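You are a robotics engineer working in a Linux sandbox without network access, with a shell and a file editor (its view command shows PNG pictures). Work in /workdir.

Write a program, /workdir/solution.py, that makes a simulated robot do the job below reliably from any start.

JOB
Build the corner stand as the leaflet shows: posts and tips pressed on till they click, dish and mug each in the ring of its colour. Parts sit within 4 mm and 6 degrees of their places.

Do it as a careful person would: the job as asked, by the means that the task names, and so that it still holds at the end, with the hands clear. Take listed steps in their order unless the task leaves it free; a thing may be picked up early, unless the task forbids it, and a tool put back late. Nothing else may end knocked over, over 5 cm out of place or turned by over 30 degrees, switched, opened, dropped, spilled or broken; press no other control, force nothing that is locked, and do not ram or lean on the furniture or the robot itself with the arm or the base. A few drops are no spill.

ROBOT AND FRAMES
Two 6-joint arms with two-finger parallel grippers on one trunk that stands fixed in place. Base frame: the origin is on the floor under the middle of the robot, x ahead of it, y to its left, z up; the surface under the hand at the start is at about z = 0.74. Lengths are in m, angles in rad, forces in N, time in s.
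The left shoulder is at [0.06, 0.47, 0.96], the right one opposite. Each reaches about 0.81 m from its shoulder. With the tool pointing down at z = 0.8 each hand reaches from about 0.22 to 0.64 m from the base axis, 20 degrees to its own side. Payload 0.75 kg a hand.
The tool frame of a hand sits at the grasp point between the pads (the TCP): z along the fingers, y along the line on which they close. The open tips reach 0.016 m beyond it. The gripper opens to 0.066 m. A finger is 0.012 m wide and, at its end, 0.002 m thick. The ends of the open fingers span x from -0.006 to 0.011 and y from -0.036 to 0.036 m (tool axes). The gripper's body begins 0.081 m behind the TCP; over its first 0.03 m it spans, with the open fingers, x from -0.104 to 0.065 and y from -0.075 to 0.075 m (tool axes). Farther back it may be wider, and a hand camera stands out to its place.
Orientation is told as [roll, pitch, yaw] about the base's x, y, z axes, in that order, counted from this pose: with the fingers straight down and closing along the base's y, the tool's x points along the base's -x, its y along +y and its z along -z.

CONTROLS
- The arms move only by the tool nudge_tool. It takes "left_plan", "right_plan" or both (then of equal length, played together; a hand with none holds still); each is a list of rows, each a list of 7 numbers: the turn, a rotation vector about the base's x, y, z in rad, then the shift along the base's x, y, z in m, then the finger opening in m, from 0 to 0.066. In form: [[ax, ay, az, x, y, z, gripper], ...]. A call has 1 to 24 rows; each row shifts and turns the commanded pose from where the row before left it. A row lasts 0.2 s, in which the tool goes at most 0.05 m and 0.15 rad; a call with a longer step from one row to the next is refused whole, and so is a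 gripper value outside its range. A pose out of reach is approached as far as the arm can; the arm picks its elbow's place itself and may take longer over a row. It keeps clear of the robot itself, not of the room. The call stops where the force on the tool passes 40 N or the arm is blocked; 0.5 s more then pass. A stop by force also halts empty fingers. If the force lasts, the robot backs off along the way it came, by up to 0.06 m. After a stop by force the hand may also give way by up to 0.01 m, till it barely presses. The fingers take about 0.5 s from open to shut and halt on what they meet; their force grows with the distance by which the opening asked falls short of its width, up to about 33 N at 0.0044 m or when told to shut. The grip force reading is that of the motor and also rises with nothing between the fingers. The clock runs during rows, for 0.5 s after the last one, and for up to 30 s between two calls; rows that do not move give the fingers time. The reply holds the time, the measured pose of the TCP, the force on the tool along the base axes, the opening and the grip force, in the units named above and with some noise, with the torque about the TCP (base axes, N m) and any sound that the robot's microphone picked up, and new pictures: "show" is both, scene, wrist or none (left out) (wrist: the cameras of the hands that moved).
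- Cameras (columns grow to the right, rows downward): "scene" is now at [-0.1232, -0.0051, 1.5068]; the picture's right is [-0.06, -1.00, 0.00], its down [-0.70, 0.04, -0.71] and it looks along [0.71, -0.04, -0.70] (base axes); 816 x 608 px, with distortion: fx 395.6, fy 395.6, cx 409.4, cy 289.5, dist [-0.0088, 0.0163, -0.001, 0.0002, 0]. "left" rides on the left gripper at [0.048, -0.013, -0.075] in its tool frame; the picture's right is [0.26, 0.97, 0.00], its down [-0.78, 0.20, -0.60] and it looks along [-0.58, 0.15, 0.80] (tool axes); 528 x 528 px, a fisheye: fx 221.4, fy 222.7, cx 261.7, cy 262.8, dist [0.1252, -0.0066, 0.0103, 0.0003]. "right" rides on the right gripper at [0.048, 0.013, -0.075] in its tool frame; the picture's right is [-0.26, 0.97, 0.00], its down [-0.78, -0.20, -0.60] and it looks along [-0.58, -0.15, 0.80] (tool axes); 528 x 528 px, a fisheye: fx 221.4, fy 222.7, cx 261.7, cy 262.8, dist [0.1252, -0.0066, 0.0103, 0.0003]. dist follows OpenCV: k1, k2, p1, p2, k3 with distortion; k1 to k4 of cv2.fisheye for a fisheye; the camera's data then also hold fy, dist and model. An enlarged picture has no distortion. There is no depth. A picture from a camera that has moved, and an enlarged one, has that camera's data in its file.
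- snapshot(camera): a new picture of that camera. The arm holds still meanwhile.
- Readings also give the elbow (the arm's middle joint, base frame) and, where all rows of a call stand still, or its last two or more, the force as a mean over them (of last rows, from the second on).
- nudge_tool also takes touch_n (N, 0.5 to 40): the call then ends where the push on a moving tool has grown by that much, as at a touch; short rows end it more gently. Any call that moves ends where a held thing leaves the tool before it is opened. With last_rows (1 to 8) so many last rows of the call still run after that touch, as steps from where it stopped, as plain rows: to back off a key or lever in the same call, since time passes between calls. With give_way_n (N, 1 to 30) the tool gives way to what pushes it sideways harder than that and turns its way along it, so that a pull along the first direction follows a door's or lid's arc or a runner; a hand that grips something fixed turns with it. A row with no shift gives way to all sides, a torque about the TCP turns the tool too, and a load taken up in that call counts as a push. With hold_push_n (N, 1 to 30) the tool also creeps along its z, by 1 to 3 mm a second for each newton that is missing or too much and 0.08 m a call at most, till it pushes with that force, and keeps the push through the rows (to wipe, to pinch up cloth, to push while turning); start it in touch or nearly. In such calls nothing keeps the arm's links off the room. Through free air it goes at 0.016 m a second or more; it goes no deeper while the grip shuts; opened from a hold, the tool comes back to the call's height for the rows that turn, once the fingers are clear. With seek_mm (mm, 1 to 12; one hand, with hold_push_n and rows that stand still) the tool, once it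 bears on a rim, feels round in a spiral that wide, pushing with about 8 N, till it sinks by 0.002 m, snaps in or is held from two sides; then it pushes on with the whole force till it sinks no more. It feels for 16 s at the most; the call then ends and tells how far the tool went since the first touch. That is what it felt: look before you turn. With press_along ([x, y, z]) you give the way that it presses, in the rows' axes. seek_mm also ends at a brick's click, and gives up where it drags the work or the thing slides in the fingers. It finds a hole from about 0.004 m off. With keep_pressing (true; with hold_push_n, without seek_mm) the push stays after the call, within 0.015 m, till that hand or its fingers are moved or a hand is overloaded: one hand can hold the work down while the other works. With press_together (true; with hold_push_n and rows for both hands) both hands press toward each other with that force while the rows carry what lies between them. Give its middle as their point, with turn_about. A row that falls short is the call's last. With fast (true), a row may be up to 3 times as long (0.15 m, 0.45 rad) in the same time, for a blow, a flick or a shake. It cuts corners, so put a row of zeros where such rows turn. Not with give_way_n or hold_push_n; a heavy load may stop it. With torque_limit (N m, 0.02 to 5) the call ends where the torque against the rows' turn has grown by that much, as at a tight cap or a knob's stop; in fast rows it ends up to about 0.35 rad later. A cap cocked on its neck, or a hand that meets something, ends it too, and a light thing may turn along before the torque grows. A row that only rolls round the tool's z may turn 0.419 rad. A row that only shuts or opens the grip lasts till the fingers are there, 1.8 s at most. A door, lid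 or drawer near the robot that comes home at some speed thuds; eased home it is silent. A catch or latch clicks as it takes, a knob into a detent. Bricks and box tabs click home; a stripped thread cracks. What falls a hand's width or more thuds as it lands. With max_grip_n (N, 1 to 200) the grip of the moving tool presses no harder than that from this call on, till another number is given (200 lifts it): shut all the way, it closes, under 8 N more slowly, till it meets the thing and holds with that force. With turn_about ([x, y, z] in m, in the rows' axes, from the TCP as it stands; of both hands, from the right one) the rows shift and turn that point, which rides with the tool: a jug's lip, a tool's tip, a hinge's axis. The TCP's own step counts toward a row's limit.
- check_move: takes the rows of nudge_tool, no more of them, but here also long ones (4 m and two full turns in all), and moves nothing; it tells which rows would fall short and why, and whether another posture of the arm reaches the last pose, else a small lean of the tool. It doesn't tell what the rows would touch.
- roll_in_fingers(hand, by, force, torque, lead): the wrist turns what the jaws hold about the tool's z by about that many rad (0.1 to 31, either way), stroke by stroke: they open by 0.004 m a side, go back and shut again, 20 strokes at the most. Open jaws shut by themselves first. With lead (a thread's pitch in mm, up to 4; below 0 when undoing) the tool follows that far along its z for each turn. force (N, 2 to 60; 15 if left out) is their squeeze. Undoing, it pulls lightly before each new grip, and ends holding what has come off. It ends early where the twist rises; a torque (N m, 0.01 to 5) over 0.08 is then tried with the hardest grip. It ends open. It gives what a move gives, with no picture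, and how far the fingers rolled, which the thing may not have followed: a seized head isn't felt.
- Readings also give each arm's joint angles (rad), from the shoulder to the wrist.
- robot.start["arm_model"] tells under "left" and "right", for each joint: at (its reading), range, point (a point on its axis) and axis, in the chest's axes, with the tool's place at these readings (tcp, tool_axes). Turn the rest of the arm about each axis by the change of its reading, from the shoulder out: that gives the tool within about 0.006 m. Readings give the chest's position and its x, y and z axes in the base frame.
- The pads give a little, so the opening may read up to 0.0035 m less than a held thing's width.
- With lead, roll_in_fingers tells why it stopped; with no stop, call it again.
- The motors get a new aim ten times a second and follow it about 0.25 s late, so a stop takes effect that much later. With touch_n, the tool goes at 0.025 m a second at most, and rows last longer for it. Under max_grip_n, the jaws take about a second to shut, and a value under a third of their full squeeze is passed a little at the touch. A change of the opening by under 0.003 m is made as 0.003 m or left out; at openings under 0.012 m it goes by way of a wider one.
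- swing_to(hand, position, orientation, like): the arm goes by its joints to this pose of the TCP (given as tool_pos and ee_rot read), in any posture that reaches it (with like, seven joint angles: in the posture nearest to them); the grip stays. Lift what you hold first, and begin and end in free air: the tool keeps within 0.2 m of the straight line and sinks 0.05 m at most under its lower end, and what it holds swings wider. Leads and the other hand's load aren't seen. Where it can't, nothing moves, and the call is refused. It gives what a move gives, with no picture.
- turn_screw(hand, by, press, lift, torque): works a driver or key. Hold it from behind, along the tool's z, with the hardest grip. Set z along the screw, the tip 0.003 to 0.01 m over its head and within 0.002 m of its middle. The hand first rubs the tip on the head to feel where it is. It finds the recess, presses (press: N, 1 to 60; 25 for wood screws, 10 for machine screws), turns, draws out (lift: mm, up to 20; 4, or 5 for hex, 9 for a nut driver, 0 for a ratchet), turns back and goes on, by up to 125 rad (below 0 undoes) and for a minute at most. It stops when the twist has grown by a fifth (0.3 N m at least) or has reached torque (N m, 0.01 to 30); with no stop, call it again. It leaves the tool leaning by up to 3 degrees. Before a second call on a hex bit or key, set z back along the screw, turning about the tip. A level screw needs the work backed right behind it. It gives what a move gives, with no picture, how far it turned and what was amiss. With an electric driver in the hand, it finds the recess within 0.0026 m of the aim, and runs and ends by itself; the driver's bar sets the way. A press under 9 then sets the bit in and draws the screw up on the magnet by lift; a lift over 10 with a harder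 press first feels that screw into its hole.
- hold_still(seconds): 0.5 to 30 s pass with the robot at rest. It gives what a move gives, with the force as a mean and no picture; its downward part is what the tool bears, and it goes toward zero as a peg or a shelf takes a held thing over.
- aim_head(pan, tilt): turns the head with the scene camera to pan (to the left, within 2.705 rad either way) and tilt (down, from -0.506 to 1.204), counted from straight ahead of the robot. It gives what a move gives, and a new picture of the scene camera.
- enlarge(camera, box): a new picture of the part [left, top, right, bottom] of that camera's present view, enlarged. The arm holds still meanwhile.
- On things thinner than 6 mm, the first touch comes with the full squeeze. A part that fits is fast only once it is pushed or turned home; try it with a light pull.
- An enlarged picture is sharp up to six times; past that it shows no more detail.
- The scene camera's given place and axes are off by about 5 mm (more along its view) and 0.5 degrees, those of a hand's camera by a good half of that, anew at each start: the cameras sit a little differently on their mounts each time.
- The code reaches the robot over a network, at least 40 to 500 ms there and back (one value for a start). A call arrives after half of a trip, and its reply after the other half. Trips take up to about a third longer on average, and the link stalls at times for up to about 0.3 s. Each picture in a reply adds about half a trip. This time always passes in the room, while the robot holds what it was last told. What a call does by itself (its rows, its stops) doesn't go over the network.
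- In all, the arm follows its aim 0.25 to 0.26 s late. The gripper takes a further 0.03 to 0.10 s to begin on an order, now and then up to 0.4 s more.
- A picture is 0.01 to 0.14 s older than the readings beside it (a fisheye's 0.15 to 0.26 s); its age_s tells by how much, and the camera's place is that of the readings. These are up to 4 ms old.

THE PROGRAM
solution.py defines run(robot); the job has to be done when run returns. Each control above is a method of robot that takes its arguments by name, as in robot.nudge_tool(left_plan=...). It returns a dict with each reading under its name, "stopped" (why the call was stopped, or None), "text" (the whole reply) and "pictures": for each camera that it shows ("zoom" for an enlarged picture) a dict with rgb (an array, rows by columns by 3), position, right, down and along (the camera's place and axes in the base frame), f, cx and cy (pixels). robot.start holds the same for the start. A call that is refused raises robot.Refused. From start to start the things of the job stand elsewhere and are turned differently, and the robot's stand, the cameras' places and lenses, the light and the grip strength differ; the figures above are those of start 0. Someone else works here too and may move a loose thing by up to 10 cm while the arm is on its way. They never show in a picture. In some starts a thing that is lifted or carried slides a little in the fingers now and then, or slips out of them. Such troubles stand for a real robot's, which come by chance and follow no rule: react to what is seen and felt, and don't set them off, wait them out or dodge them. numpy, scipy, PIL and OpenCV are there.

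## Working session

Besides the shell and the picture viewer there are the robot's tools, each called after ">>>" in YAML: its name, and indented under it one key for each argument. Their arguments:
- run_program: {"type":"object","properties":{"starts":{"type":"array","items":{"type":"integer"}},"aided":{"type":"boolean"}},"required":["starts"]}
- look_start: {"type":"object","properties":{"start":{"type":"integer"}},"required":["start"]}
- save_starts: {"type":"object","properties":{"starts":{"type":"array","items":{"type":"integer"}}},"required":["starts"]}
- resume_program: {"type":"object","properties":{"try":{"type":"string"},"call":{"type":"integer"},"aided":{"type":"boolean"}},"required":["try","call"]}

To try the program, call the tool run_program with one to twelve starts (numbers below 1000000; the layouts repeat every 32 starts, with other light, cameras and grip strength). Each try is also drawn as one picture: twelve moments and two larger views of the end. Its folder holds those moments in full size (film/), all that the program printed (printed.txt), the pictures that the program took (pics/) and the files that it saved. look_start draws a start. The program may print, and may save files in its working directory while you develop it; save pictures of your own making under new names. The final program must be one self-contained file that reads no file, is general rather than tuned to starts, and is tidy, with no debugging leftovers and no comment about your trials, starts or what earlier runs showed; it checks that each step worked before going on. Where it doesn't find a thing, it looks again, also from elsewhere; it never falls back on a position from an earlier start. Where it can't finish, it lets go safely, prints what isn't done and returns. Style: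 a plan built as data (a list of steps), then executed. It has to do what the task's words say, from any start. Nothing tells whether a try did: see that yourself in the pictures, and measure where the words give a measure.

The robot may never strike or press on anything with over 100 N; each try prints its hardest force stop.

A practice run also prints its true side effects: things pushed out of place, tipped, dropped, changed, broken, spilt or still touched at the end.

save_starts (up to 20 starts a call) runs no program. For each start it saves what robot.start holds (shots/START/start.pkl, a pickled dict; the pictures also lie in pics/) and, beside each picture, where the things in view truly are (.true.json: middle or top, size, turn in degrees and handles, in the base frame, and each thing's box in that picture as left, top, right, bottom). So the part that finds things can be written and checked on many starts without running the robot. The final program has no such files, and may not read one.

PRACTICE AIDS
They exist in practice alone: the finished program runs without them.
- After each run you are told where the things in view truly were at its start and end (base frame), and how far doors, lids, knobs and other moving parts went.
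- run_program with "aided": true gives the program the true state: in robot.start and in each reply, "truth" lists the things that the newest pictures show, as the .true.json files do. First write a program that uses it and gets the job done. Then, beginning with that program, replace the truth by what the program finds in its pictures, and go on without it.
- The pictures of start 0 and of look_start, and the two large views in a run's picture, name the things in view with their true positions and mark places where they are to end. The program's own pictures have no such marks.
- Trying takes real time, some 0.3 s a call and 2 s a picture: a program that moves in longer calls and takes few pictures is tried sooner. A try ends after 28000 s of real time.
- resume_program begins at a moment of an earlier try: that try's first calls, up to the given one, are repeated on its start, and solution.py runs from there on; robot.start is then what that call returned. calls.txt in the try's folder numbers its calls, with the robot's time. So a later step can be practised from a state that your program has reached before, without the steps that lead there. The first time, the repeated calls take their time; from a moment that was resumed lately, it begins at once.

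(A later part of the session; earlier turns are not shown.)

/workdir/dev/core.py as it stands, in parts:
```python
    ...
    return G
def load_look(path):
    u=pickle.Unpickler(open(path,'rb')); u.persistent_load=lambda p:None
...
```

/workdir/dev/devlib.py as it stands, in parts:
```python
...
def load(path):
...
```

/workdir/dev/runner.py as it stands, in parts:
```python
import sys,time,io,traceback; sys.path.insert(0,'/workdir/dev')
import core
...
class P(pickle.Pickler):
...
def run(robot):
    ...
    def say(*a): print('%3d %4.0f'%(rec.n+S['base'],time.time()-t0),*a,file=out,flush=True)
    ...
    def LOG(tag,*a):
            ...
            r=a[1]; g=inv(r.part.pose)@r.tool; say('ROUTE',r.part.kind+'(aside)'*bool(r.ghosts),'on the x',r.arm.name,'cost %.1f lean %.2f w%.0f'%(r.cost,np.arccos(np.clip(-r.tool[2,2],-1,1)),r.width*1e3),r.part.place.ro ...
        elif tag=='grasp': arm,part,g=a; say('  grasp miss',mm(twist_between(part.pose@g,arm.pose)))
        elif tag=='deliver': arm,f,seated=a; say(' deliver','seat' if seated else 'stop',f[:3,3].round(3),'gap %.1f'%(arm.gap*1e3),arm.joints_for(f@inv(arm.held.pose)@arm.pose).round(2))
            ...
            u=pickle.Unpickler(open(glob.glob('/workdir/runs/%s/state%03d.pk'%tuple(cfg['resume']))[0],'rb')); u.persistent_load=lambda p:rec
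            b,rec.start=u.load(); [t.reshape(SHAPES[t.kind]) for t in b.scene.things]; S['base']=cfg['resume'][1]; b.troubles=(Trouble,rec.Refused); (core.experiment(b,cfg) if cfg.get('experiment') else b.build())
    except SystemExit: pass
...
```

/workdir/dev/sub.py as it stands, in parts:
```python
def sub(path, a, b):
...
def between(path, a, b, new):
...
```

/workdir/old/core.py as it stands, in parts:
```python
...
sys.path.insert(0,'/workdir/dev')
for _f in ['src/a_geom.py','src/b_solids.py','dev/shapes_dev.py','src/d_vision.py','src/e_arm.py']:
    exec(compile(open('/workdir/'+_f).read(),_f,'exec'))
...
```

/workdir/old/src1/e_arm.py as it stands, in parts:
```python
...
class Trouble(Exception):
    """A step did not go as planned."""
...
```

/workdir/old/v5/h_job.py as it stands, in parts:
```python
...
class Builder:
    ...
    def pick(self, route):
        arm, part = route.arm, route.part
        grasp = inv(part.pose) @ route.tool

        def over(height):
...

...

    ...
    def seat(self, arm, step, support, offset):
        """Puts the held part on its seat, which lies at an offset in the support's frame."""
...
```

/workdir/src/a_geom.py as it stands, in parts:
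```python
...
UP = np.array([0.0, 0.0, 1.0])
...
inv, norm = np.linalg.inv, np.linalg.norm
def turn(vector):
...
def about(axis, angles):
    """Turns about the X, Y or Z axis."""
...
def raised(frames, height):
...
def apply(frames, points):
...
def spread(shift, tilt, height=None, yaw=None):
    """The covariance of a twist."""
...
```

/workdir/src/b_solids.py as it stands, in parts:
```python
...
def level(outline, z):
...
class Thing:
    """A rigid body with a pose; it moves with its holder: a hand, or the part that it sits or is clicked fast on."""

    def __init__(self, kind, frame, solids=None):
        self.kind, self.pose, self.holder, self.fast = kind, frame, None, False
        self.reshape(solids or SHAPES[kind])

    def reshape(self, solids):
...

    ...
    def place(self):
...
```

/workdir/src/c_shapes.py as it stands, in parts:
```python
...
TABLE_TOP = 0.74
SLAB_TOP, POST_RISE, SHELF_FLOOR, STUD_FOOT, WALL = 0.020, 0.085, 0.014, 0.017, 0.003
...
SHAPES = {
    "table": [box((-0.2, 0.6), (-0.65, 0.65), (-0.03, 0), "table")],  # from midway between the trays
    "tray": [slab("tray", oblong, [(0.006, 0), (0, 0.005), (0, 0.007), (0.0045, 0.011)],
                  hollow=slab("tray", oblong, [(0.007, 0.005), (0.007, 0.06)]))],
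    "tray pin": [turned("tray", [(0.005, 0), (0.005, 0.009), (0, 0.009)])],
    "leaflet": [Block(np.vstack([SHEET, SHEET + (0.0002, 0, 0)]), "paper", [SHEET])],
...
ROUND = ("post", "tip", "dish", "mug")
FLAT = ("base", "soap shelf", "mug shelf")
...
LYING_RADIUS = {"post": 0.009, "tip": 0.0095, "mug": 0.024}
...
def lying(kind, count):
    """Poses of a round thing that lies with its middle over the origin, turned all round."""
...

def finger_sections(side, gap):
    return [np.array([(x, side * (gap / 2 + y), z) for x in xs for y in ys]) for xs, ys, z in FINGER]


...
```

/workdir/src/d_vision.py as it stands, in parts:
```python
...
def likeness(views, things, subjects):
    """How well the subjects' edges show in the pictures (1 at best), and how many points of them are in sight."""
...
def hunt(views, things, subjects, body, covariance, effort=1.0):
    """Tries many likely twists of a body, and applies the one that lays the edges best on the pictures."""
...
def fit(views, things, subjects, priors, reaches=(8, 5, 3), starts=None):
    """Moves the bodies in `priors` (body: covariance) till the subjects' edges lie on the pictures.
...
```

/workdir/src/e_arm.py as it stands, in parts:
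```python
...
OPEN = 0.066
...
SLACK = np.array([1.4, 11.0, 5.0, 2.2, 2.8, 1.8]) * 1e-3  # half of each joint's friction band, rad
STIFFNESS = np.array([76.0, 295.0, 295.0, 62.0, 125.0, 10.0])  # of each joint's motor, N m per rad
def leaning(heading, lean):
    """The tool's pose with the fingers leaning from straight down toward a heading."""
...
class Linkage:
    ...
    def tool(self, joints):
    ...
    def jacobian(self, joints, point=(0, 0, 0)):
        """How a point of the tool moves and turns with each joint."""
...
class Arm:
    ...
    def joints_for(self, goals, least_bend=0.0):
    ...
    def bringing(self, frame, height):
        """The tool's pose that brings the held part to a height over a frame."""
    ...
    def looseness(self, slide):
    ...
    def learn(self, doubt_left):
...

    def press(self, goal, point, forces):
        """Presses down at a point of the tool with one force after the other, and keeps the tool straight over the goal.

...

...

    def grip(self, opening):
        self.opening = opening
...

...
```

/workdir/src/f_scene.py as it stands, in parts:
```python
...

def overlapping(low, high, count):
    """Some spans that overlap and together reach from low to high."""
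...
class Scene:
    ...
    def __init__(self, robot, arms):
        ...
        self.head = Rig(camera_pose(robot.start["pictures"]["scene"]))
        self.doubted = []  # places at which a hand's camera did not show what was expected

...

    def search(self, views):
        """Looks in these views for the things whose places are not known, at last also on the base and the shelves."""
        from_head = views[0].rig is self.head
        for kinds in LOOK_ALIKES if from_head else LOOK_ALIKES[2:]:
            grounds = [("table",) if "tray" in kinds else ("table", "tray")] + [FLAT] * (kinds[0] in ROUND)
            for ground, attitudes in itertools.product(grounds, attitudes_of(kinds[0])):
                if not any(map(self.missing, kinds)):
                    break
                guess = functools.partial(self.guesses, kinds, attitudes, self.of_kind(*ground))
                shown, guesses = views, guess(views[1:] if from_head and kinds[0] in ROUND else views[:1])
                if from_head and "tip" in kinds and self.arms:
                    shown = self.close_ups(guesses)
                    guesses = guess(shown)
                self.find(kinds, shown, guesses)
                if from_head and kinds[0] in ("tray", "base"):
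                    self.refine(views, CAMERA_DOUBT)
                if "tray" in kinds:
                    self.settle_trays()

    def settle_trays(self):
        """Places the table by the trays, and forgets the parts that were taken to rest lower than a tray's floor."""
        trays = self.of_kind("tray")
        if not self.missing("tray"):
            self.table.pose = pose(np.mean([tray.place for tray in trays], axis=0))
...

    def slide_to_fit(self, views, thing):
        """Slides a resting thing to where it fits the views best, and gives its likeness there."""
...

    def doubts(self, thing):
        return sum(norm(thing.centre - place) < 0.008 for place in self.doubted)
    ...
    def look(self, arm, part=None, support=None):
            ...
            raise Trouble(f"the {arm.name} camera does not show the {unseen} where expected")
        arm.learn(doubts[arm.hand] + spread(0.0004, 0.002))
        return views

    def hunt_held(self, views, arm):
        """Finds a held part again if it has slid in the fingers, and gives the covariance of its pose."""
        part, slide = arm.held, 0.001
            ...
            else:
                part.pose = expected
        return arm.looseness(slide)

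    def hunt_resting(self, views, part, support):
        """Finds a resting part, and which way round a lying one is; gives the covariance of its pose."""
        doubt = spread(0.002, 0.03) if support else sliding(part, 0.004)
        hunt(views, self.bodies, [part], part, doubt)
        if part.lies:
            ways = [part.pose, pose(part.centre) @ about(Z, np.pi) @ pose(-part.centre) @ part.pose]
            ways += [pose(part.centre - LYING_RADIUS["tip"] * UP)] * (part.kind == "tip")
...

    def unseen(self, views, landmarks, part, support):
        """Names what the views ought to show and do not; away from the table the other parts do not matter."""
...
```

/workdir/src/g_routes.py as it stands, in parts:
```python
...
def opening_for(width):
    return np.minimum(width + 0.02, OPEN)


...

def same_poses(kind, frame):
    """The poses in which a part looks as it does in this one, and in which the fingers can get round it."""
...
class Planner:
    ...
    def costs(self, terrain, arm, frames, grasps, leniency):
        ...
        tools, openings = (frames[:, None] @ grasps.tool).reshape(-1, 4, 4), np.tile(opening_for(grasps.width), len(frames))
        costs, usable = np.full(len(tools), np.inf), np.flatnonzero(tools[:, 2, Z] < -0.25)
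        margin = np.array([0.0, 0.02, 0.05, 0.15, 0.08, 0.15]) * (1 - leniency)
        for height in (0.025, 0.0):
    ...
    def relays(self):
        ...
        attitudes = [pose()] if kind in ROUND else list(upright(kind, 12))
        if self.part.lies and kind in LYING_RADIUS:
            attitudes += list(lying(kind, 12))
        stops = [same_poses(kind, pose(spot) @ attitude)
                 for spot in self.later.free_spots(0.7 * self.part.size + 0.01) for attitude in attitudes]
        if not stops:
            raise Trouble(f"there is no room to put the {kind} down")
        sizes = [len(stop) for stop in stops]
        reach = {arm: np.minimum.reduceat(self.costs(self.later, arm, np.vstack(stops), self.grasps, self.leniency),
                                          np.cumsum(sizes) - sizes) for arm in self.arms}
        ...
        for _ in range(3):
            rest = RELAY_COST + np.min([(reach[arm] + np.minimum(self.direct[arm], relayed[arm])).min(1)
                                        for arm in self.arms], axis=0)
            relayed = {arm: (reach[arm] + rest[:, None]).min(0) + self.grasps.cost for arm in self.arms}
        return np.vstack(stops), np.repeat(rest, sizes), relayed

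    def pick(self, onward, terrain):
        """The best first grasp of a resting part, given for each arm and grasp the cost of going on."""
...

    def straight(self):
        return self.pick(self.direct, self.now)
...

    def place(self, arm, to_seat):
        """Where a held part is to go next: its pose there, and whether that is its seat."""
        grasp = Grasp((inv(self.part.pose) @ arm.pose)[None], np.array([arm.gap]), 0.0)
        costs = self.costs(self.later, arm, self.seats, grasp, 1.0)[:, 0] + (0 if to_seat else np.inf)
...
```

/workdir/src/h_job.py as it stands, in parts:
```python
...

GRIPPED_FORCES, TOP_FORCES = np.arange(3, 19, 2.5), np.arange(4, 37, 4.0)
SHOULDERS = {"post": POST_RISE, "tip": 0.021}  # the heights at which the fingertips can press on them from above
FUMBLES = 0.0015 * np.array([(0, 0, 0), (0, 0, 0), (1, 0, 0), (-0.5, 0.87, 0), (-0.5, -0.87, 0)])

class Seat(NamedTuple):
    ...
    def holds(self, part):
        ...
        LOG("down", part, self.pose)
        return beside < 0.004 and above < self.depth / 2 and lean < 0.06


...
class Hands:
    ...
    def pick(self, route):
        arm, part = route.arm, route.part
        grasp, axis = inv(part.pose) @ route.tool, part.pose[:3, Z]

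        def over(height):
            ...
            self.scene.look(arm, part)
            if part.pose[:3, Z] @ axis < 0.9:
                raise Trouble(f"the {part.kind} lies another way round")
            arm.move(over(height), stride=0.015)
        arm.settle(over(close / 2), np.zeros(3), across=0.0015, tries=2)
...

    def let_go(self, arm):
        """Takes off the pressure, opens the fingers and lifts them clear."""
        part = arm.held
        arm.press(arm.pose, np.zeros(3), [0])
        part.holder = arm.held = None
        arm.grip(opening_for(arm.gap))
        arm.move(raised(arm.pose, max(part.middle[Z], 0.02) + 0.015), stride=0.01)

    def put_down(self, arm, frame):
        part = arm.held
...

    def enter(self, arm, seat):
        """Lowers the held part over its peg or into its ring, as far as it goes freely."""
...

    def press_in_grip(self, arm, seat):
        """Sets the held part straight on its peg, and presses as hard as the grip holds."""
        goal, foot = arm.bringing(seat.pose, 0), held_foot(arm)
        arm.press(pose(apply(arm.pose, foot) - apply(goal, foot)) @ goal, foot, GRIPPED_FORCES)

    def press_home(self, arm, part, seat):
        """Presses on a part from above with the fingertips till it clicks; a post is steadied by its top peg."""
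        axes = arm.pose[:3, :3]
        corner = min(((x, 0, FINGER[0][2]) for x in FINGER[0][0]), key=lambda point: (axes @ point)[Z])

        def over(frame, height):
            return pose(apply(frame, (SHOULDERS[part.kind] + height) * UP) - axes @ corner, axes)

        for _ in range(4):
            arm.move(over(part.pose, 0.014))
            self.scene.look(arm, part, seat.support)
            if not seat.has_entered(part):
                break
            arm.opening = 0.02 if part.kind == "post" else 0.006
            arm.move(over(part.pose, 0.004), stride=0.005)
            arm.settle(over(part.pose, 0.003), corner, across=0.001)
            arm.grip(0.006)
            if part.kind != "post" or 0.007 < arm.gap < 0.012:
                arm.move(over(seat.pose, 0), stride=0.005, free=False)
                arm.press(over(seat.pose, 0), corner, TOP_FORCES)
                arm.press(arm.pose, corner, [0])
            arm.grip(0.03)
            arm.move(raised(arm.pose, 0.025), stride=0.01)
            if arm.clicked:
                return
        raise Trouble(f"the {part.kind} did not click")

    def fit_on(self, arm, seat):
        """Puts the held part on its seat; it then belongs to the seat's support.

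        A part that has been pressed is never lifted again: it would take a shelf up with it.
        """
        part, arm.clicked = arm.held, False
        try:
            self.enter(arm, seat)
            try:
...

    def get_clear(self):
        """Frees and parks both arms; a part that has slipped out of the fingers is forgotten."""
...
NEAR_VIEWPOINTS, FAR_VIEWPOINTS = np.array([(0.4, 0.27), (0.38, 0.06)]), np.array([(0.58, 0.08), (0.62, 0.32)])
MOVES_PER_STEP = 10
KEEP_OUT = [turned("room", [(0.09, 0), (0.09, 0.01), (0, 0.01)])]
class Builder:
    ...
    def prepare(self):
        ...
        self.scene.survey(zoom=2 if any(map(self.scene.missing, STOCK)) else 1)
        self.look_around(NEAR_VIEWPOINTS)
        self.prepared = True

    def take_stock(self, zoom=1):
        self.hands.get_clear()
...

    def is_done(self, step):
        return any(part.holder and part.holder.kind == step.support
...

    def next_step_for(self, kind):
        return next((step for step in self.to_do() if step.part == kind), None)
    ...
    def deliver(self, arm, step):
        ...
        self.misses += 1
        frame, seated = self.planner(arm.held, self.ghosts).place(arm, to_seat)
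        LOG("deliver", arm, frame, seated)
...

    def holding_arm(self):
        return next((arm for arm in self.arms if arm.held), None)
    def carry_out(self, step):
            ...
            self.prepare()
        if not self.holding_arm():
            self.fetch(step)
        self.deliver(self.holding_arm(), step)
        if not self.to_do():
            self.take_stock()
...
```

```bash
cd /workdir && cat /tmp/a.txt /tmp/b.txt | grep HAND | awk '{printf "%s %s t%s m%s %s %s %s %s%s", $1,$2,$5,$7,$8,$9,$10,$11, (NR%2? " | ":"\n")}' | sed 's/_start//g'
```

```text
92 69 t1 m1 0.76(28) 0.33(26) 0.41(27) 0.62(17) | 92 70 t1 m0 0.82(30) 0.34(26) 0.30(32) 0.60(18)
92 71 t1 m1 0.72(28) 0.33(28) 0.10(37) 0.49(20) | 92 78 t1 m2 0.91(56) 0.30(50) 0.62(66) 0.31(79)
92 79 t1 m1 0.85(58) 0.39(61) 0.56(63) 0.34(64) | 92 80 t1 m0 0.80(58) 0.25(46) 0.53(64) 0.34(69)
92 83 t86 m88 0.76(55) 0.26(68) 0.19(97) 0.33(69) | 92 84 t88 m89 0.76(54) 0.42(44) 0.36(71) 0.33(68)
92 88 t90 m12 0.44(50) 0.26(68) 0.31(59) 0.52(53) | 92 89 t78 m1 0.42(52) 0.24(67) 0.32(69) 0.44(50)
92 90 t78 m1 0.47(51) 0.27(65) 0.35(65) 0.54(49) | 92 99 t81 m1 0.28(32) 0.28(28) 0.39(31) 0.45(33)
92 100 t82 m0 0.46(27) 0.27(31) 0.47(39) 0.54(33) | 92 101 t82 m0 0.31(34) 0.32(33) 0.41(31) 0.55(33)
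92 102 t82 m1 0.20(23) 0.32(31) 0.42(40) 0.51(33) | 92 103 t81 m1 0.31(33) 0.31(32) 0.44(40) 0.50(34)
92 104 t82 m0 0.36(26) 0.32(32) 0.30(33) 0.51(38) | 92 105 t82 m0 0.34(27) 0.30(31) 0.32(34) 0.56(32)
92 106 t81 m1 0.31(29) 0.43(40) 0.44(41) 0.53(30) | 92 107 t81 m1 0.32(28) 0.32(30) 0.45(38) 0.52(39)
92 108 t82 m1 0.34(27) 0.37(34) 0.35(32) 0.60(29) | 92 109 t81 m0 0.37(28) 0.35(36) 0.38(28) 0.52(31)
11 66 t2 m2 0.82(66) 0.28(73) 0.54(72) 0.52(77) | 11 67 t0 m0 0.85(61) 0.34(63) 0.52(69) 0.56(64)
11 68 t0 m0 0.84(62) 0.31(60) 0.50(67) 0.56(76) | 11 72 t1 m1 0.92(45) 0.46(31) 0.76(43) 0.45(46)
11 73 t0 m0 0.91(50) 0.39(38) 0.72(41) 0.51(43) | 11 74 t0 m0 0.88(49) 0.36(33) 0.78(53) 0.42(38)
11 77 t1 m1 0.89(29) 0.41(30) 0.64(33) 0.71(36) | 11 78 t1 m0 0.80(31) 0.26(50) 0.55(31) 0.54(41)
11 79 t1 m1 0.87(30) 0.38(36) 0.62(30) 0.46(44) | 11 80 t8 m1 0.90(30) 0.32(37) 0.66(28) 0.48(37)
11 81 t6 m1 0.87(29) 0.36(34) 0.63(32) 0.52(39) | 13 64 t2 m1 0.90(42) 0.46(44) 0.60(33) 0.49(40)
13 65 t1 m0 0.93(42) 0.39(37) 0.60(33) 0.67(37) | 13 66 t1 m0 0.93(42) 0.41(38) 0.68(30) 0.48(40)
13 76 t1 m1 0.84(32) 0.42(34) 0.74(25) 0.60(29) | 13 77 t1 m0 0.62(29) 0.28(36) 0.43(25) 0.53(33)
13 78 t2 m3 0.48(24) 0.26(33) 0.40(28) 0.31(30) | 13 79 t6 m1 0.44(15) 0.17(31) 0.67(26) 0.38(19)
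13 80 t8 m1 0.36(18) 0.17(34) 0.66(28) 0.28(20) | 13 85 t1 m3 0.81(47) 0.39(53) 0.52(54) 0.36(48)
13 86 t3 m1 0.78(46) 0.43(56) 0.54(51) 0.36(49) | 13 87 t2 m1 0.84(43) 0.42(56) 0.54(48) 0.40(46)
17 7 t1 m1 0.83(41) 0.44(50) 0.62(48) 0.59(41) | 17 8 t0 m0 0.85(38) 0.44(52) 0.60(51) 0.52(41)
17 74 t1 m1 0.74(59) 0.37(85) 0.55(66) 0.45(83) | 17 75 t0 m0 0.78(55) 0.39(72) 0.56(60) 0.40(72)
17 76 t1 m0 0.69(55) 0.40(71) 0.53(59) 0.48(69) | 17 80 t1 m2 0.78(57) 0.23(73) 0.50(62) 0.43(78)
17 81 t1 m1 0.87(56) 0.36(40) 0.56(62) 0.32(69) | 17 82 t1 m0 0.84(54) 0.39(38) 0.58(57) 0.36(81)
17 83 t7 m0 0.80(50) 0.22(62) 0.61(58) 0.40(74) | 17 84 t7 m1 0.82(50) 0.31(47) 0.58(54) 0.31(58)
17 87 t0 m0 0.68(53) 0.28(82) 0.50(71) 0.44(67) | 17 88 t0 m0 0.80(54) 0.40(71) 0.58(66) 0.55(67)
17 89 t0 m0 0.80(52) 0.42(61) 0.60(68) 0.48(64) | 31 7 t86 m88 0.90(68) 0.59(63) 0.56(95) 0.51(87)
31 8 t89 m89 0.84(66) 0.56(60) 0.52(90) 0.52(84) | 31 80 t1 m1 0.77(58) 0.30(83) 0.49(67) 0.44(76)
31 81 t1 m0 0.78(57) 0.31(77) 0.49(68) 0.43(75) | 31 82 t1 m0 0.75(58) 0.29(83) 0.48(68) 0.41(76)
31 86 t1 m2 0.83(54) 0.41(46) 0.60(49) 0.44(50) | 31 87 t1 m1 0.65(56) 0.27(65) 0.63(72) 0.41(70)
31 88 t0 m0 0.68(61) 0.19(41) 0.47(59) 0.43(55) | 31 89 t0 m0 0.64(58) 0.30(76) 0.57(52) 0.55(70)
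31 90 t1 m1 0.68(55) 0.33(76) 0.63(69) 0.51(66) | 31 97 t7 m7 0.80(76) 0.14(96) 0.47(98) 0.18(108)
31 98 t1 m1 0.93(75) 0.20(91) 0.48(90) 0.24(88) | 31 99 t1 m0 0.92(77) 0.20(91) 0.49(93) 0.23(98)
94 7 t1 m1 0.73(40) 0.45(51) 0.51(53) 0.55(38) | 94 8 t2 m0 0.81(41) 0.44(50) 0.55(52) 0.54(40)
94 68 t0 m0 0.74(67) 0.28(105) 0.48(78) 0.45(86) | 94 69 t0 m0 0.72(65) 0.28(103) 0.51(76) 0.45(82)
94 70 t0 m1 0.70(65) 0.26(104) 0.44(79) 0.45(83) | 94 74 t1 m1 0.77(69) 0.40(108) 0.53(83) 0.53(89)
94 75 t1 m1 0.58(66) 0.35(103) 0.41(78) 0.36(94) | 94 76 t1 m0 0.66(66) 0.28(106) 0.40(82) 0.46(88)
94 79 t0 m0 0.84(65) 0.20(82) 0.43(83) 0.34(75) | 94 80 t0 m0 0.81(58) 0.17(80) 0.43(81) 0.38(77)
94 81 t1 m0 0.82(57) 0.28(77) 0.46(83) 0.38(79) | 16 66 t0 m1 0.79(68) 0.39(91) 0.55(85) 0.43(87)
16 67 t1 m0 0.84(64) 0.39(81) 0.60(76) 0.41(85) | 16 68 t1 m0 0.78(63) 0.39(82) 0.48(77) 0.31(83)
16 71 t1 m2 0.86(42) 0.42(44) 0.65(33) 0.61(45) | 16 72 t0 m0 0.83(41) 0.41(45) 0.64(34) 0.63(46)
16 73 t0 m1 0.84(43) 0.38(43) 0.62(34) 0.64(47) | 16 77 t2 m2 0.82(44) 0.41(46) 0.54(48) 0.69(39)
16 78 t1 m1 0.85(48) 0.47(53) 0.68(40) 0.70(46) | 16 83 t1 m1 0.68(71) 0.41(89) 0.33(94) 0.33(89)
16 84 t1 m0 0.75(61) 0.44(81) 0.44(72) 0.30(75) | 16 85 t1 m1 0.78(66) 0.35(78) 0.48(72) 0.35(74)
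19 68 t1 m1 0.87(81) 0.19(137) 0.49(106) 0.34(112) | 19 69 t1 m0 0.82(83) 0.22(120) 0.48(110) 0.39(120)
19 70 t0 m0 0.85(83) 0.19(125) 0.49(106) 0.35(115) | 19 73 t2 m2 0.80(84) 0.36(85) 0.56(96) 0.38(84)
19 74 t0 m0 0.90(81) 0.45(76) 0.60(95) 0.40(88) | 19 75 t0 m0 0.78(81) 0.40(75) 0.46(92) 0.32(80)
19 78 t1 m1 0.84(63) 0.27(107) 0.52(86) 0.38(101) | 19 79 t0 m0 0.87(72) 0.33(106) 0.58(85) 0.40(100)
19 80 t1 m0 0.86(73) 0.27(121) 0.55(86) 0.39(103) | 
```

```bash
cd /workdir && python - <<'E'
import sys; sys.path.insert(0,'/workdir/dev')
from sub import *
# --- things
sub('src/b_solids.py','''    """A rigid body with a pose; it moves with its holder: a hand, or the part that it sits or is clicked fast on."""

    def __init__(self, kind, frame, solids=None):
        self.kind, self.pose, self.holder, self.fast = kind, frame, None, False
''','''    """A rigid body with a pose; it moves with its holder: a hand, or the part that it has been put on."""

    def __init__(self, kind, frame, solids=None):
        self.kind, self.pose, self.holder = kind, frame, None
        self.fast = self.home = False  # whether it has clicked, and whether it is known to sit as it should
''')
sub('src/c_shapes.py','''

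def finger_sections(''','''FINGER_BACK = np.array([0.003, 0.006, 0.003])  # a point on the flat outer side of a shut finger
WRIST_TO_TRUNK = 0.195  # the least distance of a wrist from the trunk's axis


def finger_sections(''')
# --- arm
between('src/e_arm.py','    def press(self, goal, point, forces):','    def grip(','''    def press(self, goal, point, forces, least=0.0):
        """Presses down at a point of the tool with one force after the other, and keeps the tool straight over the goal.

        It ends early after a click, once the least force is reached, or where the tool sinks well below the goal.
        """
        def held():
            return self.joints_for(raised(goal, self.pose[2, 3] - goal[2, 3]))

        trim = np.zeros(6)
        for force in forces:
            levers = -self.linkage.jacobian(self.joints + self.error[:6], point)[Z]
            self.slack = np.clip(levers / 0.05, -1, 1) * (force > 0)
            aim = held() + self.sag + self.slack * SLACK + trim + force * levers / STIFFNESS
            self.play(np.linspace(self.aim, aim, 4)[1:], free=False)
            LOG("press", self, force, goal)
            if (self.clicked and force >= least) or self.pose[2, 3] < goal[2, 3] - 0.007:
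                return
            trim += 0.5 * (held() - self.joints)

''')
# --- scene
sub('src/f_scene.py','''        self.doubted = []  # places''','''        self.floors = [("table", "tray")]  # the kinds of things on which a round part may rest
        self.doubted = []  # places''')
between('src/f_scene.py','    def search(self, views):','    def settle_trays','''    def search(self, views):
        """Looks in these views for the things whose places are not known."""
        from_head = views[0].rig is self.head
        for kinds in LOOK_ALIKES if from_head else LOOK_ALIKES[2:]:
            floors = self.floors if kinds[0] in ROUND else [("table",)] if "tray" in kinds else self.floors[:1]
            for attitudes in attitudes_of(kinds[0]):
                if not any(map(self.missing, kinds)):
                    break

                def guess(scanned):
                    return [thing for floor in floors for thing in self.guesses(kinds, attitudes, self.of_kind(*floor), scanned)]

                shown, guesses = views, guess(views[1:] if from_head and kinds[0] in ROUND else views[:1])
                if from_head and "tip" in kinds and self.arms:
                    shown = self.close_ups(guesses)
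                    guesses = guess(shown)
                self.find(kinds, shown, guesses)
                if from_head and kinds[0] in ("tray", "base"):
                    self.refine(views, CAMERA_DOUBT)
                if "tray" in kinds:
                    self.settle_trays()

''')
between('src/f_scene.py','    def slide_to_fit(self','    def doubts(self','''    def slide_to_fit(self, views, thing, arm=None):
        """Slides a resting thing, or one that an arm holds, to where it fits the views best; gives its likeness there."""
        bodies = self.bodies + [thing] * (thing not in self.things)
        doubt = arm.looseness if arm else functools.partial(sliding, thing)
        hunt(views, bodies, [thing], thing, doubt(0.002 + 0.06 * thing.size), 0.25)
        fit(views, bodies, [thing], {thing: doubt(0.004)}, (5, 3))
        return likeness(views, bodies, [thing])[0]

    def choose_way_round(self, views, part, other_ways, arm=None):
        """Takes a part to be another way round than thought, if that fits the views clearly better."""
        fits = []
        for part.pose in (part.pose, *other_ways):
            fits.append((self.slide_to_fit(views, part, arm) - 0.1 * bool(fits), part.pose))
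        LOG("ways", np.round([fitted[0] for fitted in fits], 2))
        part.pose = max(fits, key=lambda fitted: fitted[0])[1]

''')
sub('src/f_scene.py','''        arm.learn(doubts[arm.hand] + spread(0.0004, 0.002))
        return views
''','''        arm.learn(doubts[arm.hand] + spread(0.0004, 0.002))
        if part and part.pose[:3, Z] @ starts[part][:3, Z] < 0.9:
            raise Trouble(f"the {part.kind} is another way round")
        return views
''')
sub('src/f_scene.py','''                part.pose = expected
        return arm.looseness(slide)
''','''                part.pose = expected
        if part.kind == "tip" and likeness(views, self.bodies, [part])[0] < 0.6:
            self.choose_way_round(views, part, [spun(part, k * np.pi / 2 * arm.pose[:3, Y]) for k in (1, 2, 3)], arm)
        return arm.looseness(slide)
''')
between('src/f_scene.py','        if part.lies:\n            ways','    def unseen(','''        if part.kind == "tip" and not support:
            floor = part.centre - (LYING_RADIUS["tip"] if part.lies else part.middle[Z]) * UP
            self.choose_way_round(views, part, pose(floor) @ attitudes_of("tip")[0])
        elif part.lies:
            self.choose_way_round(views, part, [spun(part, np.pi * UP)])
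        return doubt

''')
sub('src/f_scene.py','''def overlapping(low''','''def spun(thing, rotation):
    """A thing's pose after a turn about its middle."""
    return pose(thing.centre, turn(rotation)) @ pose(-thing.centre) @ thing.pose


def overlapping(low''')
# --- routes
sub('src/g_routes.py','''    return np.minimum(width + 0.02, OPEN)
''','''    return np.minimum(width + 0.02, OPEN) * (width > 0)
''')
sub('src/g_routes.py','''def same_poses(''','''def pushes_on(part):
    """The ways to press on a part's top with the shut fingers leaning so far that the outer side of one lies level."""
    leans, sides = np.array(list(itertools.product((1.04, 1.11, 1.18), (-1, 1)))).T
    backs = FINGER_BACK * np.c_[np.ones(6), -sides, np.ones(6)]
    return Grasp(pose(2 * part.middle) @ leaning(0, leans) @ about(Z, sides * np.pi / 2) @ pose(-backs),
                 np.zeros(6), 5 * (1.18 - leans))


def same_poses(''')
sub('src/g_routes.py','''        costs, usable = np.full(len(tools), np.inf), np.flatnonzero(tools[:, 2, Z] < -0.25)
''','''        wrists = tools[:, :2, 3] - arm.linkage.hand * tools[:, :2, Z]
        usable = np.flatnonzero((tools[:, 2, Z] < -0.25) & (norm(wrists, axis=1) > WRIST_TO_TRUNK))
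        costs = np.full(len(tools), np.inf)
''')
sub('src/g_routes.py','''        if self.part.lies and kind in LYING_RADIUS:
            attitudes += list(lying(kind, 12))
        stops = [same_poses(kind, pose(spot) @ attitude)
                 for spot in self.later.free_spots(0.7 * self.part.size + 0.01) for attitude in attitudes]
        if not stops:
            raise Trouble(f"there is no room to put the {kind} down")
        sizes = [len(stop) for stop in stops]
''','''        if self.part.pose[2, 2] < 0.5 and kind in LYING_RADIUS:
            attitudes += list(lying(kind, 12))
        spots = np.repeat(self.later.free_spots(0.7 * self.part.size + 0.01), len(attitudes), axis=0)
        if not len(spots):
            raise Trouble(f"there is no room to put the {kind} down")
        stops = [same_poses(kind, pose(spot) @ attitude) for spot, attitude in zip(spots, itertools.cycle(attitudes))]
        sizes = [len(stop) for stop in stops]
        hard_to_see = 1.5 * (kind == "tip") * (spots[:, Z] < TABLE_TOP + 0.002)  # wood on wood
''')
sub('src/g_routes.py','''            rest = RELAY_COST + np.min([(reach[arm] + np.minimum(self.direct[arm], relayed[arm])).min(1)
                                        for arm in self.arms], axis=0)
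''','''            rest = RELAY_COST + hard_to_see + np.min([(reach[arm] + np.minimum(self.direct[arm], relayed[arm])).min(1)
                                                      for arm in self.arms], axis=0)
''')
between('src/g_routes.py','    def pick(self, onward, terrain):','    def straight(','''    def best(self, frame, grasps, onward, terrain):
        """The best of some grasps of the part in a frame, given for each arm and grasp the cost of going on."""
        frames, routes = same_poses(self.part.kind, frame), []
        for arm in self.arms:
            costs = self.costs(terrain, arm, frames, grasps, self.leniency) + onward[arm]
            which, grasp = np.unravel_index(costs.argmin(), costs.shape)
            routes.append(Route(costs.min(), self.part, arm, frames[which] @ grasps.tool[grasp], grasps.width[grasp], self.ghosts))
        return cheapest(routes)

    def pick(self, onward, terrain):
        return self.best(self.part.pose, self.grasps, onward, terrain)

    def push(self):
        pushes = pushes_on(self.part)
        return self.best(self.seats[0], pushes, dict.fromkeys(self.arms, pushes.cost), self.now)

''')
between('src/g_routes.py','    def place(self, arm, to_seat):',None,'''    def stop(self, arm, to_seat):
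        """Where a held part is to be put down and from how high it is to be let go, or None if it is to go to its seat."""
        def costs_at(frames):
            return self.costs(self.later, arm, frames, grasp, 1.0)[:, 0]

        grasp = Grasp((inv(self.part.pose) @ arm.pose)[None], np.array([arm.gap]), 0.0)
        seat_costs = costs_at(self.seats) + (0 if to_seat else np.inf)
        if seat_costs.min() > RELAY_COST + 3:
            stops, rest, _ = self.relays
            for fall in (0.0, 0.008, 0.016, 0.03):
                costs = costs_at(raised(stops, fall)) + np.minimum(rest, 100) + 200 * bool(fall)
                if costs.min() < seat_costs.min():
                    return stops[costs.argmin()], fall
        if np.isinf(seat_costs.min()):
            raise Trouble(f"there is no place for the {self.part.kind}")
        return self.seats[seat_costs.argmin()], None
''')
sub('src/g_routes.py','''    def stop(self, arm, to_seat):
        """Where a held part is to be put down and from how high it is to be let go, or None if it is to go to its seat."""
''','''    def place(self, arm, to_seat):
        """Where a held part is to go next: its pose there and, unless that is its seat, how far over it it is let go."""
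''')
# --- job
sub('src/h_job.py','''GRIPPED_FORCES, TOP_FORCES = np.arange(3, 19, 2.5), np.arange(4, 37, 4.0)
SHOULDERS = {"post": POST_RISE, "tip": 0.021}  # the heights at which the fingertips can press on them from above
''','''GRIPPED_FORCES = {"post": np.arange(3, 19, 2.5), "tip": (3, 5.5, 8)}  # a harder push would cock a tip in the fingers
''')
sub('src/h_job.py','''        return beside < 0.004 and above < self.depth / 2 and lean < 0.06
''','''        return beside < 0.004 and above < self.depth / 2 and lean < (0.04 if self.tight else 0.06)
''')
sub('src/h_job.py','''        grasp, axis = inv(part.pose) @ route.tool, part.pose[:3, Z]
''','''        grasp = inv(part.pose) @ route.tool
''')
sub('src/h_job.py','''            if part.pose[:3, Z] @ axis < 0.9:
                raise Trouble(f"the {part.kind} lies another way round")
''','')
between('src/h_job.py','    def put_down(self','    def enter(','''    def put_down(self, arm, frame, fall):
        part = arm.held
        self.travel(arm, arm.bringing(frame, fall + 0.04))
        self.scene.look(arm, part)
        arm.move(arm.bringing(frame, fall + 0.012))
        self.scene.look(arm, part)
        arm.settle(arm.bringing(frame, fall + 0.008), apply(inv(arm.pose), part.centre), across=0.003, angle=0.015)
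        arm.move(arm.bringing(frame, fall - 0.002), stride=0.005, free=False)
        part.pose = pose((part.place - frame[:3, 3]) * (1, 1, 0)) @ frame
        self.let_go(arm)

''')
between('src/h_job.py','    def press_in_grip(self','    def get_clear(','''    def press_in_grip(self, arm, seat):
        """Sets the held part straight on its peg, and presses on it."""
        goal, foot = arm.bringing(seat.pose, 0), held_foot(arm)
        arm.press(pose(apply(arm.pose, foot) - apply(goal, foot)) @ goal, foot, GRIPPED_FORCES[arm.held.kind])

    def fit_on(self, arm, seat):
        """Puts the held part on its seat; it then belongs to the seat's support."""
        part, arm.clicked = arm.held, False
        if not seat.tight:
            self.enter(arm, seat)
            self.let_go(arm)
            part.pose = resting(part.pose, seat.pose[2, 3])
            self.scene.look(arm, part, seat.support)
            if not seat.holds(part):
                raise Trouble(f"the {part.kind} does not sit in its place")
            part.pose, part.holder, part.home = resting(part.pose, seat.pose[2, 3]), seat.support, True
            return
        entered = False
        try:
            self.enter(arm, seat)
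            entered = True
            if not arm.clicked:
                self.press_in_grip(arm, seat)
        finally:
            if entered or arm.clicked:  # it is never lifted again: it might take a shelf up with it
                part.pose = seat.pose if arm.clicked else resting(part.pose, seat.pose[2, 3] + seat.tight)
                part.fast, part.home = arm.clicked, arm.clicked and part.kind == "post"  # a tip may click though cocked
                self.let_go(arm, seat.support)

    def press_home(self, part, seat):
        """Presses on a part with the flat side of a finger till it has clicked and stands straight."""
        route = Planner(self.scene, part, seat.pose, leniency=0.5).push()
        if np.isinf(route.cost):
            raise Trouble(f"no arm can press on the {part.kind}")
        arm, top = route.arm, 2 * part.middle
        pad = apply(inv(route.tool) @ seat.pose, top)
        LOG("push", route)

        def over(frame, height):
            return pose(apply(frame, top) + height * UP - route.tool[:3, :3] @ pad, route.tool[:3, :3])

        self.take_turn(arm)
        arm.opening, arm.clicked = 0.0, part.fast
        self.travel(arm, over(seat.pose, 0.03))
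        self.scene.look(arm, part, seat.support)
        for _ in range(3):
            if not (part.fast or seat.has_entered(part)):
                part.holder = None
                raise Trouble(f"the {part.kind} is not on its peg")
            arm.move(over(part.pose, 0.008), stride=0.01)
            arm.settle(over(part.pose, 0.006), pad, across=0.0015, tries=2)
            try:
                arm.move(over(part.pose, 0), stride=0.005, free=False)
                arm.press(over(part.pose, 0), pad, [6])
                arm.press(over(seat.pose, 0), pad, np.arange(8, 37, 4.0), least=32)
                arm.press(arm.pose, pad, [0])
            finally:
                part.fast = arm.clicked
            arm.move(raised(arm.pose, 0.025), stride=0.01)
            part.pose = seat.pose if part.fast else part.pose
            self.scene.look(arm, part, seat.support)
            if part.fast and seat.holds(part):
                break
        if not part.fast:
            raise Trouble(f"the {part.kind} did not click")
        part.pose, part.home = seat.pose, True

''')
sub('src/h_job.py','''    def let_go(self, arm):
        """Takes off the pressure, opens the fingers and lifts them clear."""
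        part = arm.held
        arm.press(arm.pose, np.zeros(3), [0])
        part.holder = arm.held = None
''','''    def let_go(self, arm, support=None):
        """Takes off the pressure, opens the fingers and lifts them clear."""
        part, arm.held = arm.held, None
        part.holder = support
        arm.press(arm.pose, np.zeros(3), [0])
''')
between('src/h_job.py','    def is_done(self, step):','    def next_step_for','''    def part_at(self, step):
        """The part that has been put on a step's seat, if any."""
        return next((part for part in self.scene.of_kind(step.part) if part.holder and part.holder.kind == step.support
                     and norm(apply(part.holder.pose, step.place) - part.place) < 0.01), None)

    def to_do(self):
        return [step for step in self.plan if not ((part := self.part_at(step)) and part.home)]

''')
between('src/h_job.py','        frame, seated = self.planner','    def holding_arm','''        frame, fall = self.planner(arm.held, self.ghosts).place(arm, to_seat)
        LOG("deliver", arm, frame, fall is None)
        if fall is None:
            support = self.support_of(step)
            self.hands.fit_on(arm, Seat(support, inv(support.pose) @ frame, step.depth, step.tight))
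        else:
            self.hands.put_down(arm, frame, fall)

''')
sub('src/h_job.py','''        if not self.holding_arm():
            self.fetch(step)
        self.deliver(self.holding_arm(), step)
''','''        if not self.part_at(step):
            if not self.holding_arm():
                self.fetch(step)
            self.deliver(self.holding_arm(), step)
        if (part := self.part_at(step)) and not part.home:
            self.hands.press_home(part, Seat(part.holder, pose(step.place), step.depth, step.tight))
''')
sub('src/h_job.py','''        self.look_around(NEAR_VIEWPOINTS)
        self.prepared = True
''','''        self.look_around(NEAR_VIEWPOINTS)
        self.scene.floors.append(FLAT)
        self.prepared = True
''')
sub('src/h_job.py','MOVES_PER_STEP = 10','MOVES_PER_STEP = 14')
sub('dev/runner.py',"""        elif tag=='grasp':""","""        elif tag=='push': r=a[0]; say(' PUSH',r.part.kind,r.arm.name,'cost %.1f lean %.2f'%(r.cost,np.arccos(-r.tool[2,2])),r.arm.joints_for(r.tool).round(2))
        elif tag=='grasp':""")
sub('dev/runner.py',"[t.reshape(SHAPES[t.kind]) for t in b.scene.things];","upgrade(b);")
sub('dev/core.py',"def load_look(path):","""def upgrade(b):
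    b.scene.__dict__.setdefault('floors',[('table','tray'),FLAT])
    for t in b.scene.things: t.reshape(SHAPES[t.kind]); t.__dict__.setdefault('home',bool(t.holder and not t.in_hand))
def load_state(run,call):
    u=pickle.Unpickler(open(f'/workdir/runs/{run}/state{call:03d}.pk','rb')); u.persistent_load=lambda p:None
    b,_=u.load(); upgrade(b); return b
def load_look(path):""")
E
cat dev/t10.py; cat dev/brief.sh
```

```text
# offline: routes for all layouts from the truth
import sys,time; sys.path.insert(0,'/workdir/dev')
from core import *
import json
def all_truth(s):
    seen=[]
    for cam in('scene','left','right'):
        for t in json.load(open(f'/workdir/shots/{s}/pics/000_{cam}.true.json'))['things']:
            if not any(u['name']==t['name'] and u['centre']==t['centre'] for u in seen): seen.append(t)
    return seen
def setup(s):
    class R: Refused=ValueError; start=pickle.load(open(f'/workdir/shots/{s}/start.pkl','rb'))
    b=Builder(R,leaflet_plan()); sc=b.scene; sc.things=truth_things(all_truth(s)); base,=sc.of_kind('base')
    if not sc.of_kind('leaflet'): sc.things.append(Thing('leaflet',flat_pose(base.centre[0]+0.2,base.centre[1],0.74)))
    if len(sc.of_kind('tray'))<2:
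        P=np.mean([p.place for p in sc.of_kind('post')],0); S=np.mean([p.centre for p in sc.of_kind('soap shelf','mug shelf')],0)
        for c in (P,S):
            if all(norm(t.place[:2]-c[:2])>0.1 for t in sc.of_kind('tray')): sc.things.append(Thing('tray',flat_pose(c[0],c[1],0.74)))
    return b,sc,base
if __name__=='__main__':
  import core
  for s in map(int,sys.argv[1:]):
    b,sc,base=setup(s); out=[]; t0=time.time()
    def pick(r):
        g=inv(r.part.pose)@r.tool; r.arm.hand.pose=r.tool; r.arm.gap=r.width; r.arm.held=r.part; r.part.holder=r.arm.hand
        out.append('%s%s%.1f/%.0f'%(r.part.kind[0]+'*' if r.ghosts else '',r.arm.name[0].upper() if r.width>0.004 else r.arm.name[0],np.arccos(-r.tool[2,2]),r.cost))
        if r.part.kind=='post' and not r.part.lies and r.part.place[2]>.743: sc.things.append(Thing('tray pin',pose(r.part.place)))
    def fit_on(arm,seat): p=arm.held; p.pose=seat.pose; p.holder=seat.support; arm.held=None; out.append(' ')
    def put_down(arm,f): p=arm.held; p.pose=f; p.holder=None; arm.held=None; out.append('>')
    b.hands.pick,b.hands.fit_on,b.hands.put_down=pick,fit_on,put_down; b.prepared=True; b.take_stock=b.hands.get_clear=lambda:None; b.look_around=lambda v:None
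    core.print=lambda t:out.append('[%s]'%t[:45])
    b.build(); print(s,'%.0fs'%(time.time()-t0),''.join(out).replace('[The stand is built.]',''),flush=True)
#!/bin/bash
# brief.sh RUNPREFIX : compact log
for d in $(ls -d /workdir/runs/$1 2>/dev/null || ls -d /workdir/runs/$1*); do echo "== $d"; python3 - $d <<'PY'
import sys,re
last=''; out=[]; qs=[]
def flush():
    global qs
    if out: print(' | '.join(out)+('  minq %.2f/%.2f n%d'%(min(q[0] for q in qs),min(q[1] for q in qs),len(qs)) if qs else '')); out.clear()
    qs=[]
L=open(sys.argv[1]+'/dev.log').read().split('\n')
for i,l in enumerate(L):
    m=re.match(r'\s*(\d+)\s+(\d+)\s+(.*)',l)
    if not m:
        if l: flush(); print(l)
        continue
    n,t,r=m.groups(); r=re.sub(r'\s+',' ',r).replace('[ ','[')
    if r.startswith('look#'):
        q=re.search(r"q \[([^\]]+)\]",r).group(1).split(); qs.append([float(x) for x in q]); last=r.split()[0][4:]
    elif r.startswith('ROUTE'): flush(); m=re.match(r'ROUTE (.*) on the .* (left|right) cost ([\d.]+) lean (\S+)',r); out.append('%s t%s %s %s %s c%s l%s'%(n,t,last,*[g for g in (m[1],m[2][0],m[3],m[4])]))
    elif r.startswith('deliver'): out.append(r.split()[1])
    elif r.startswith('down'): v=re.search(r'\[([^\]]*)\]',r).group(1).split(); out.append('d(%.1f,%s)'%((float(v[0])**2+float(v[1])**2)**.5,v[2]))
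    elif r.startswith('heard'):
        nx=re.search(r'press ([\d.]+)',L[i+1]); out.append(r[6:]+('@'+nx[1] if nx else ''))
    elif r.startswith(('PRINT','STOPPED','Traceback','end','ASIDE')): out.append('**%s %s %s'%(n,last,r)); flush()
flush()
PY
done
```

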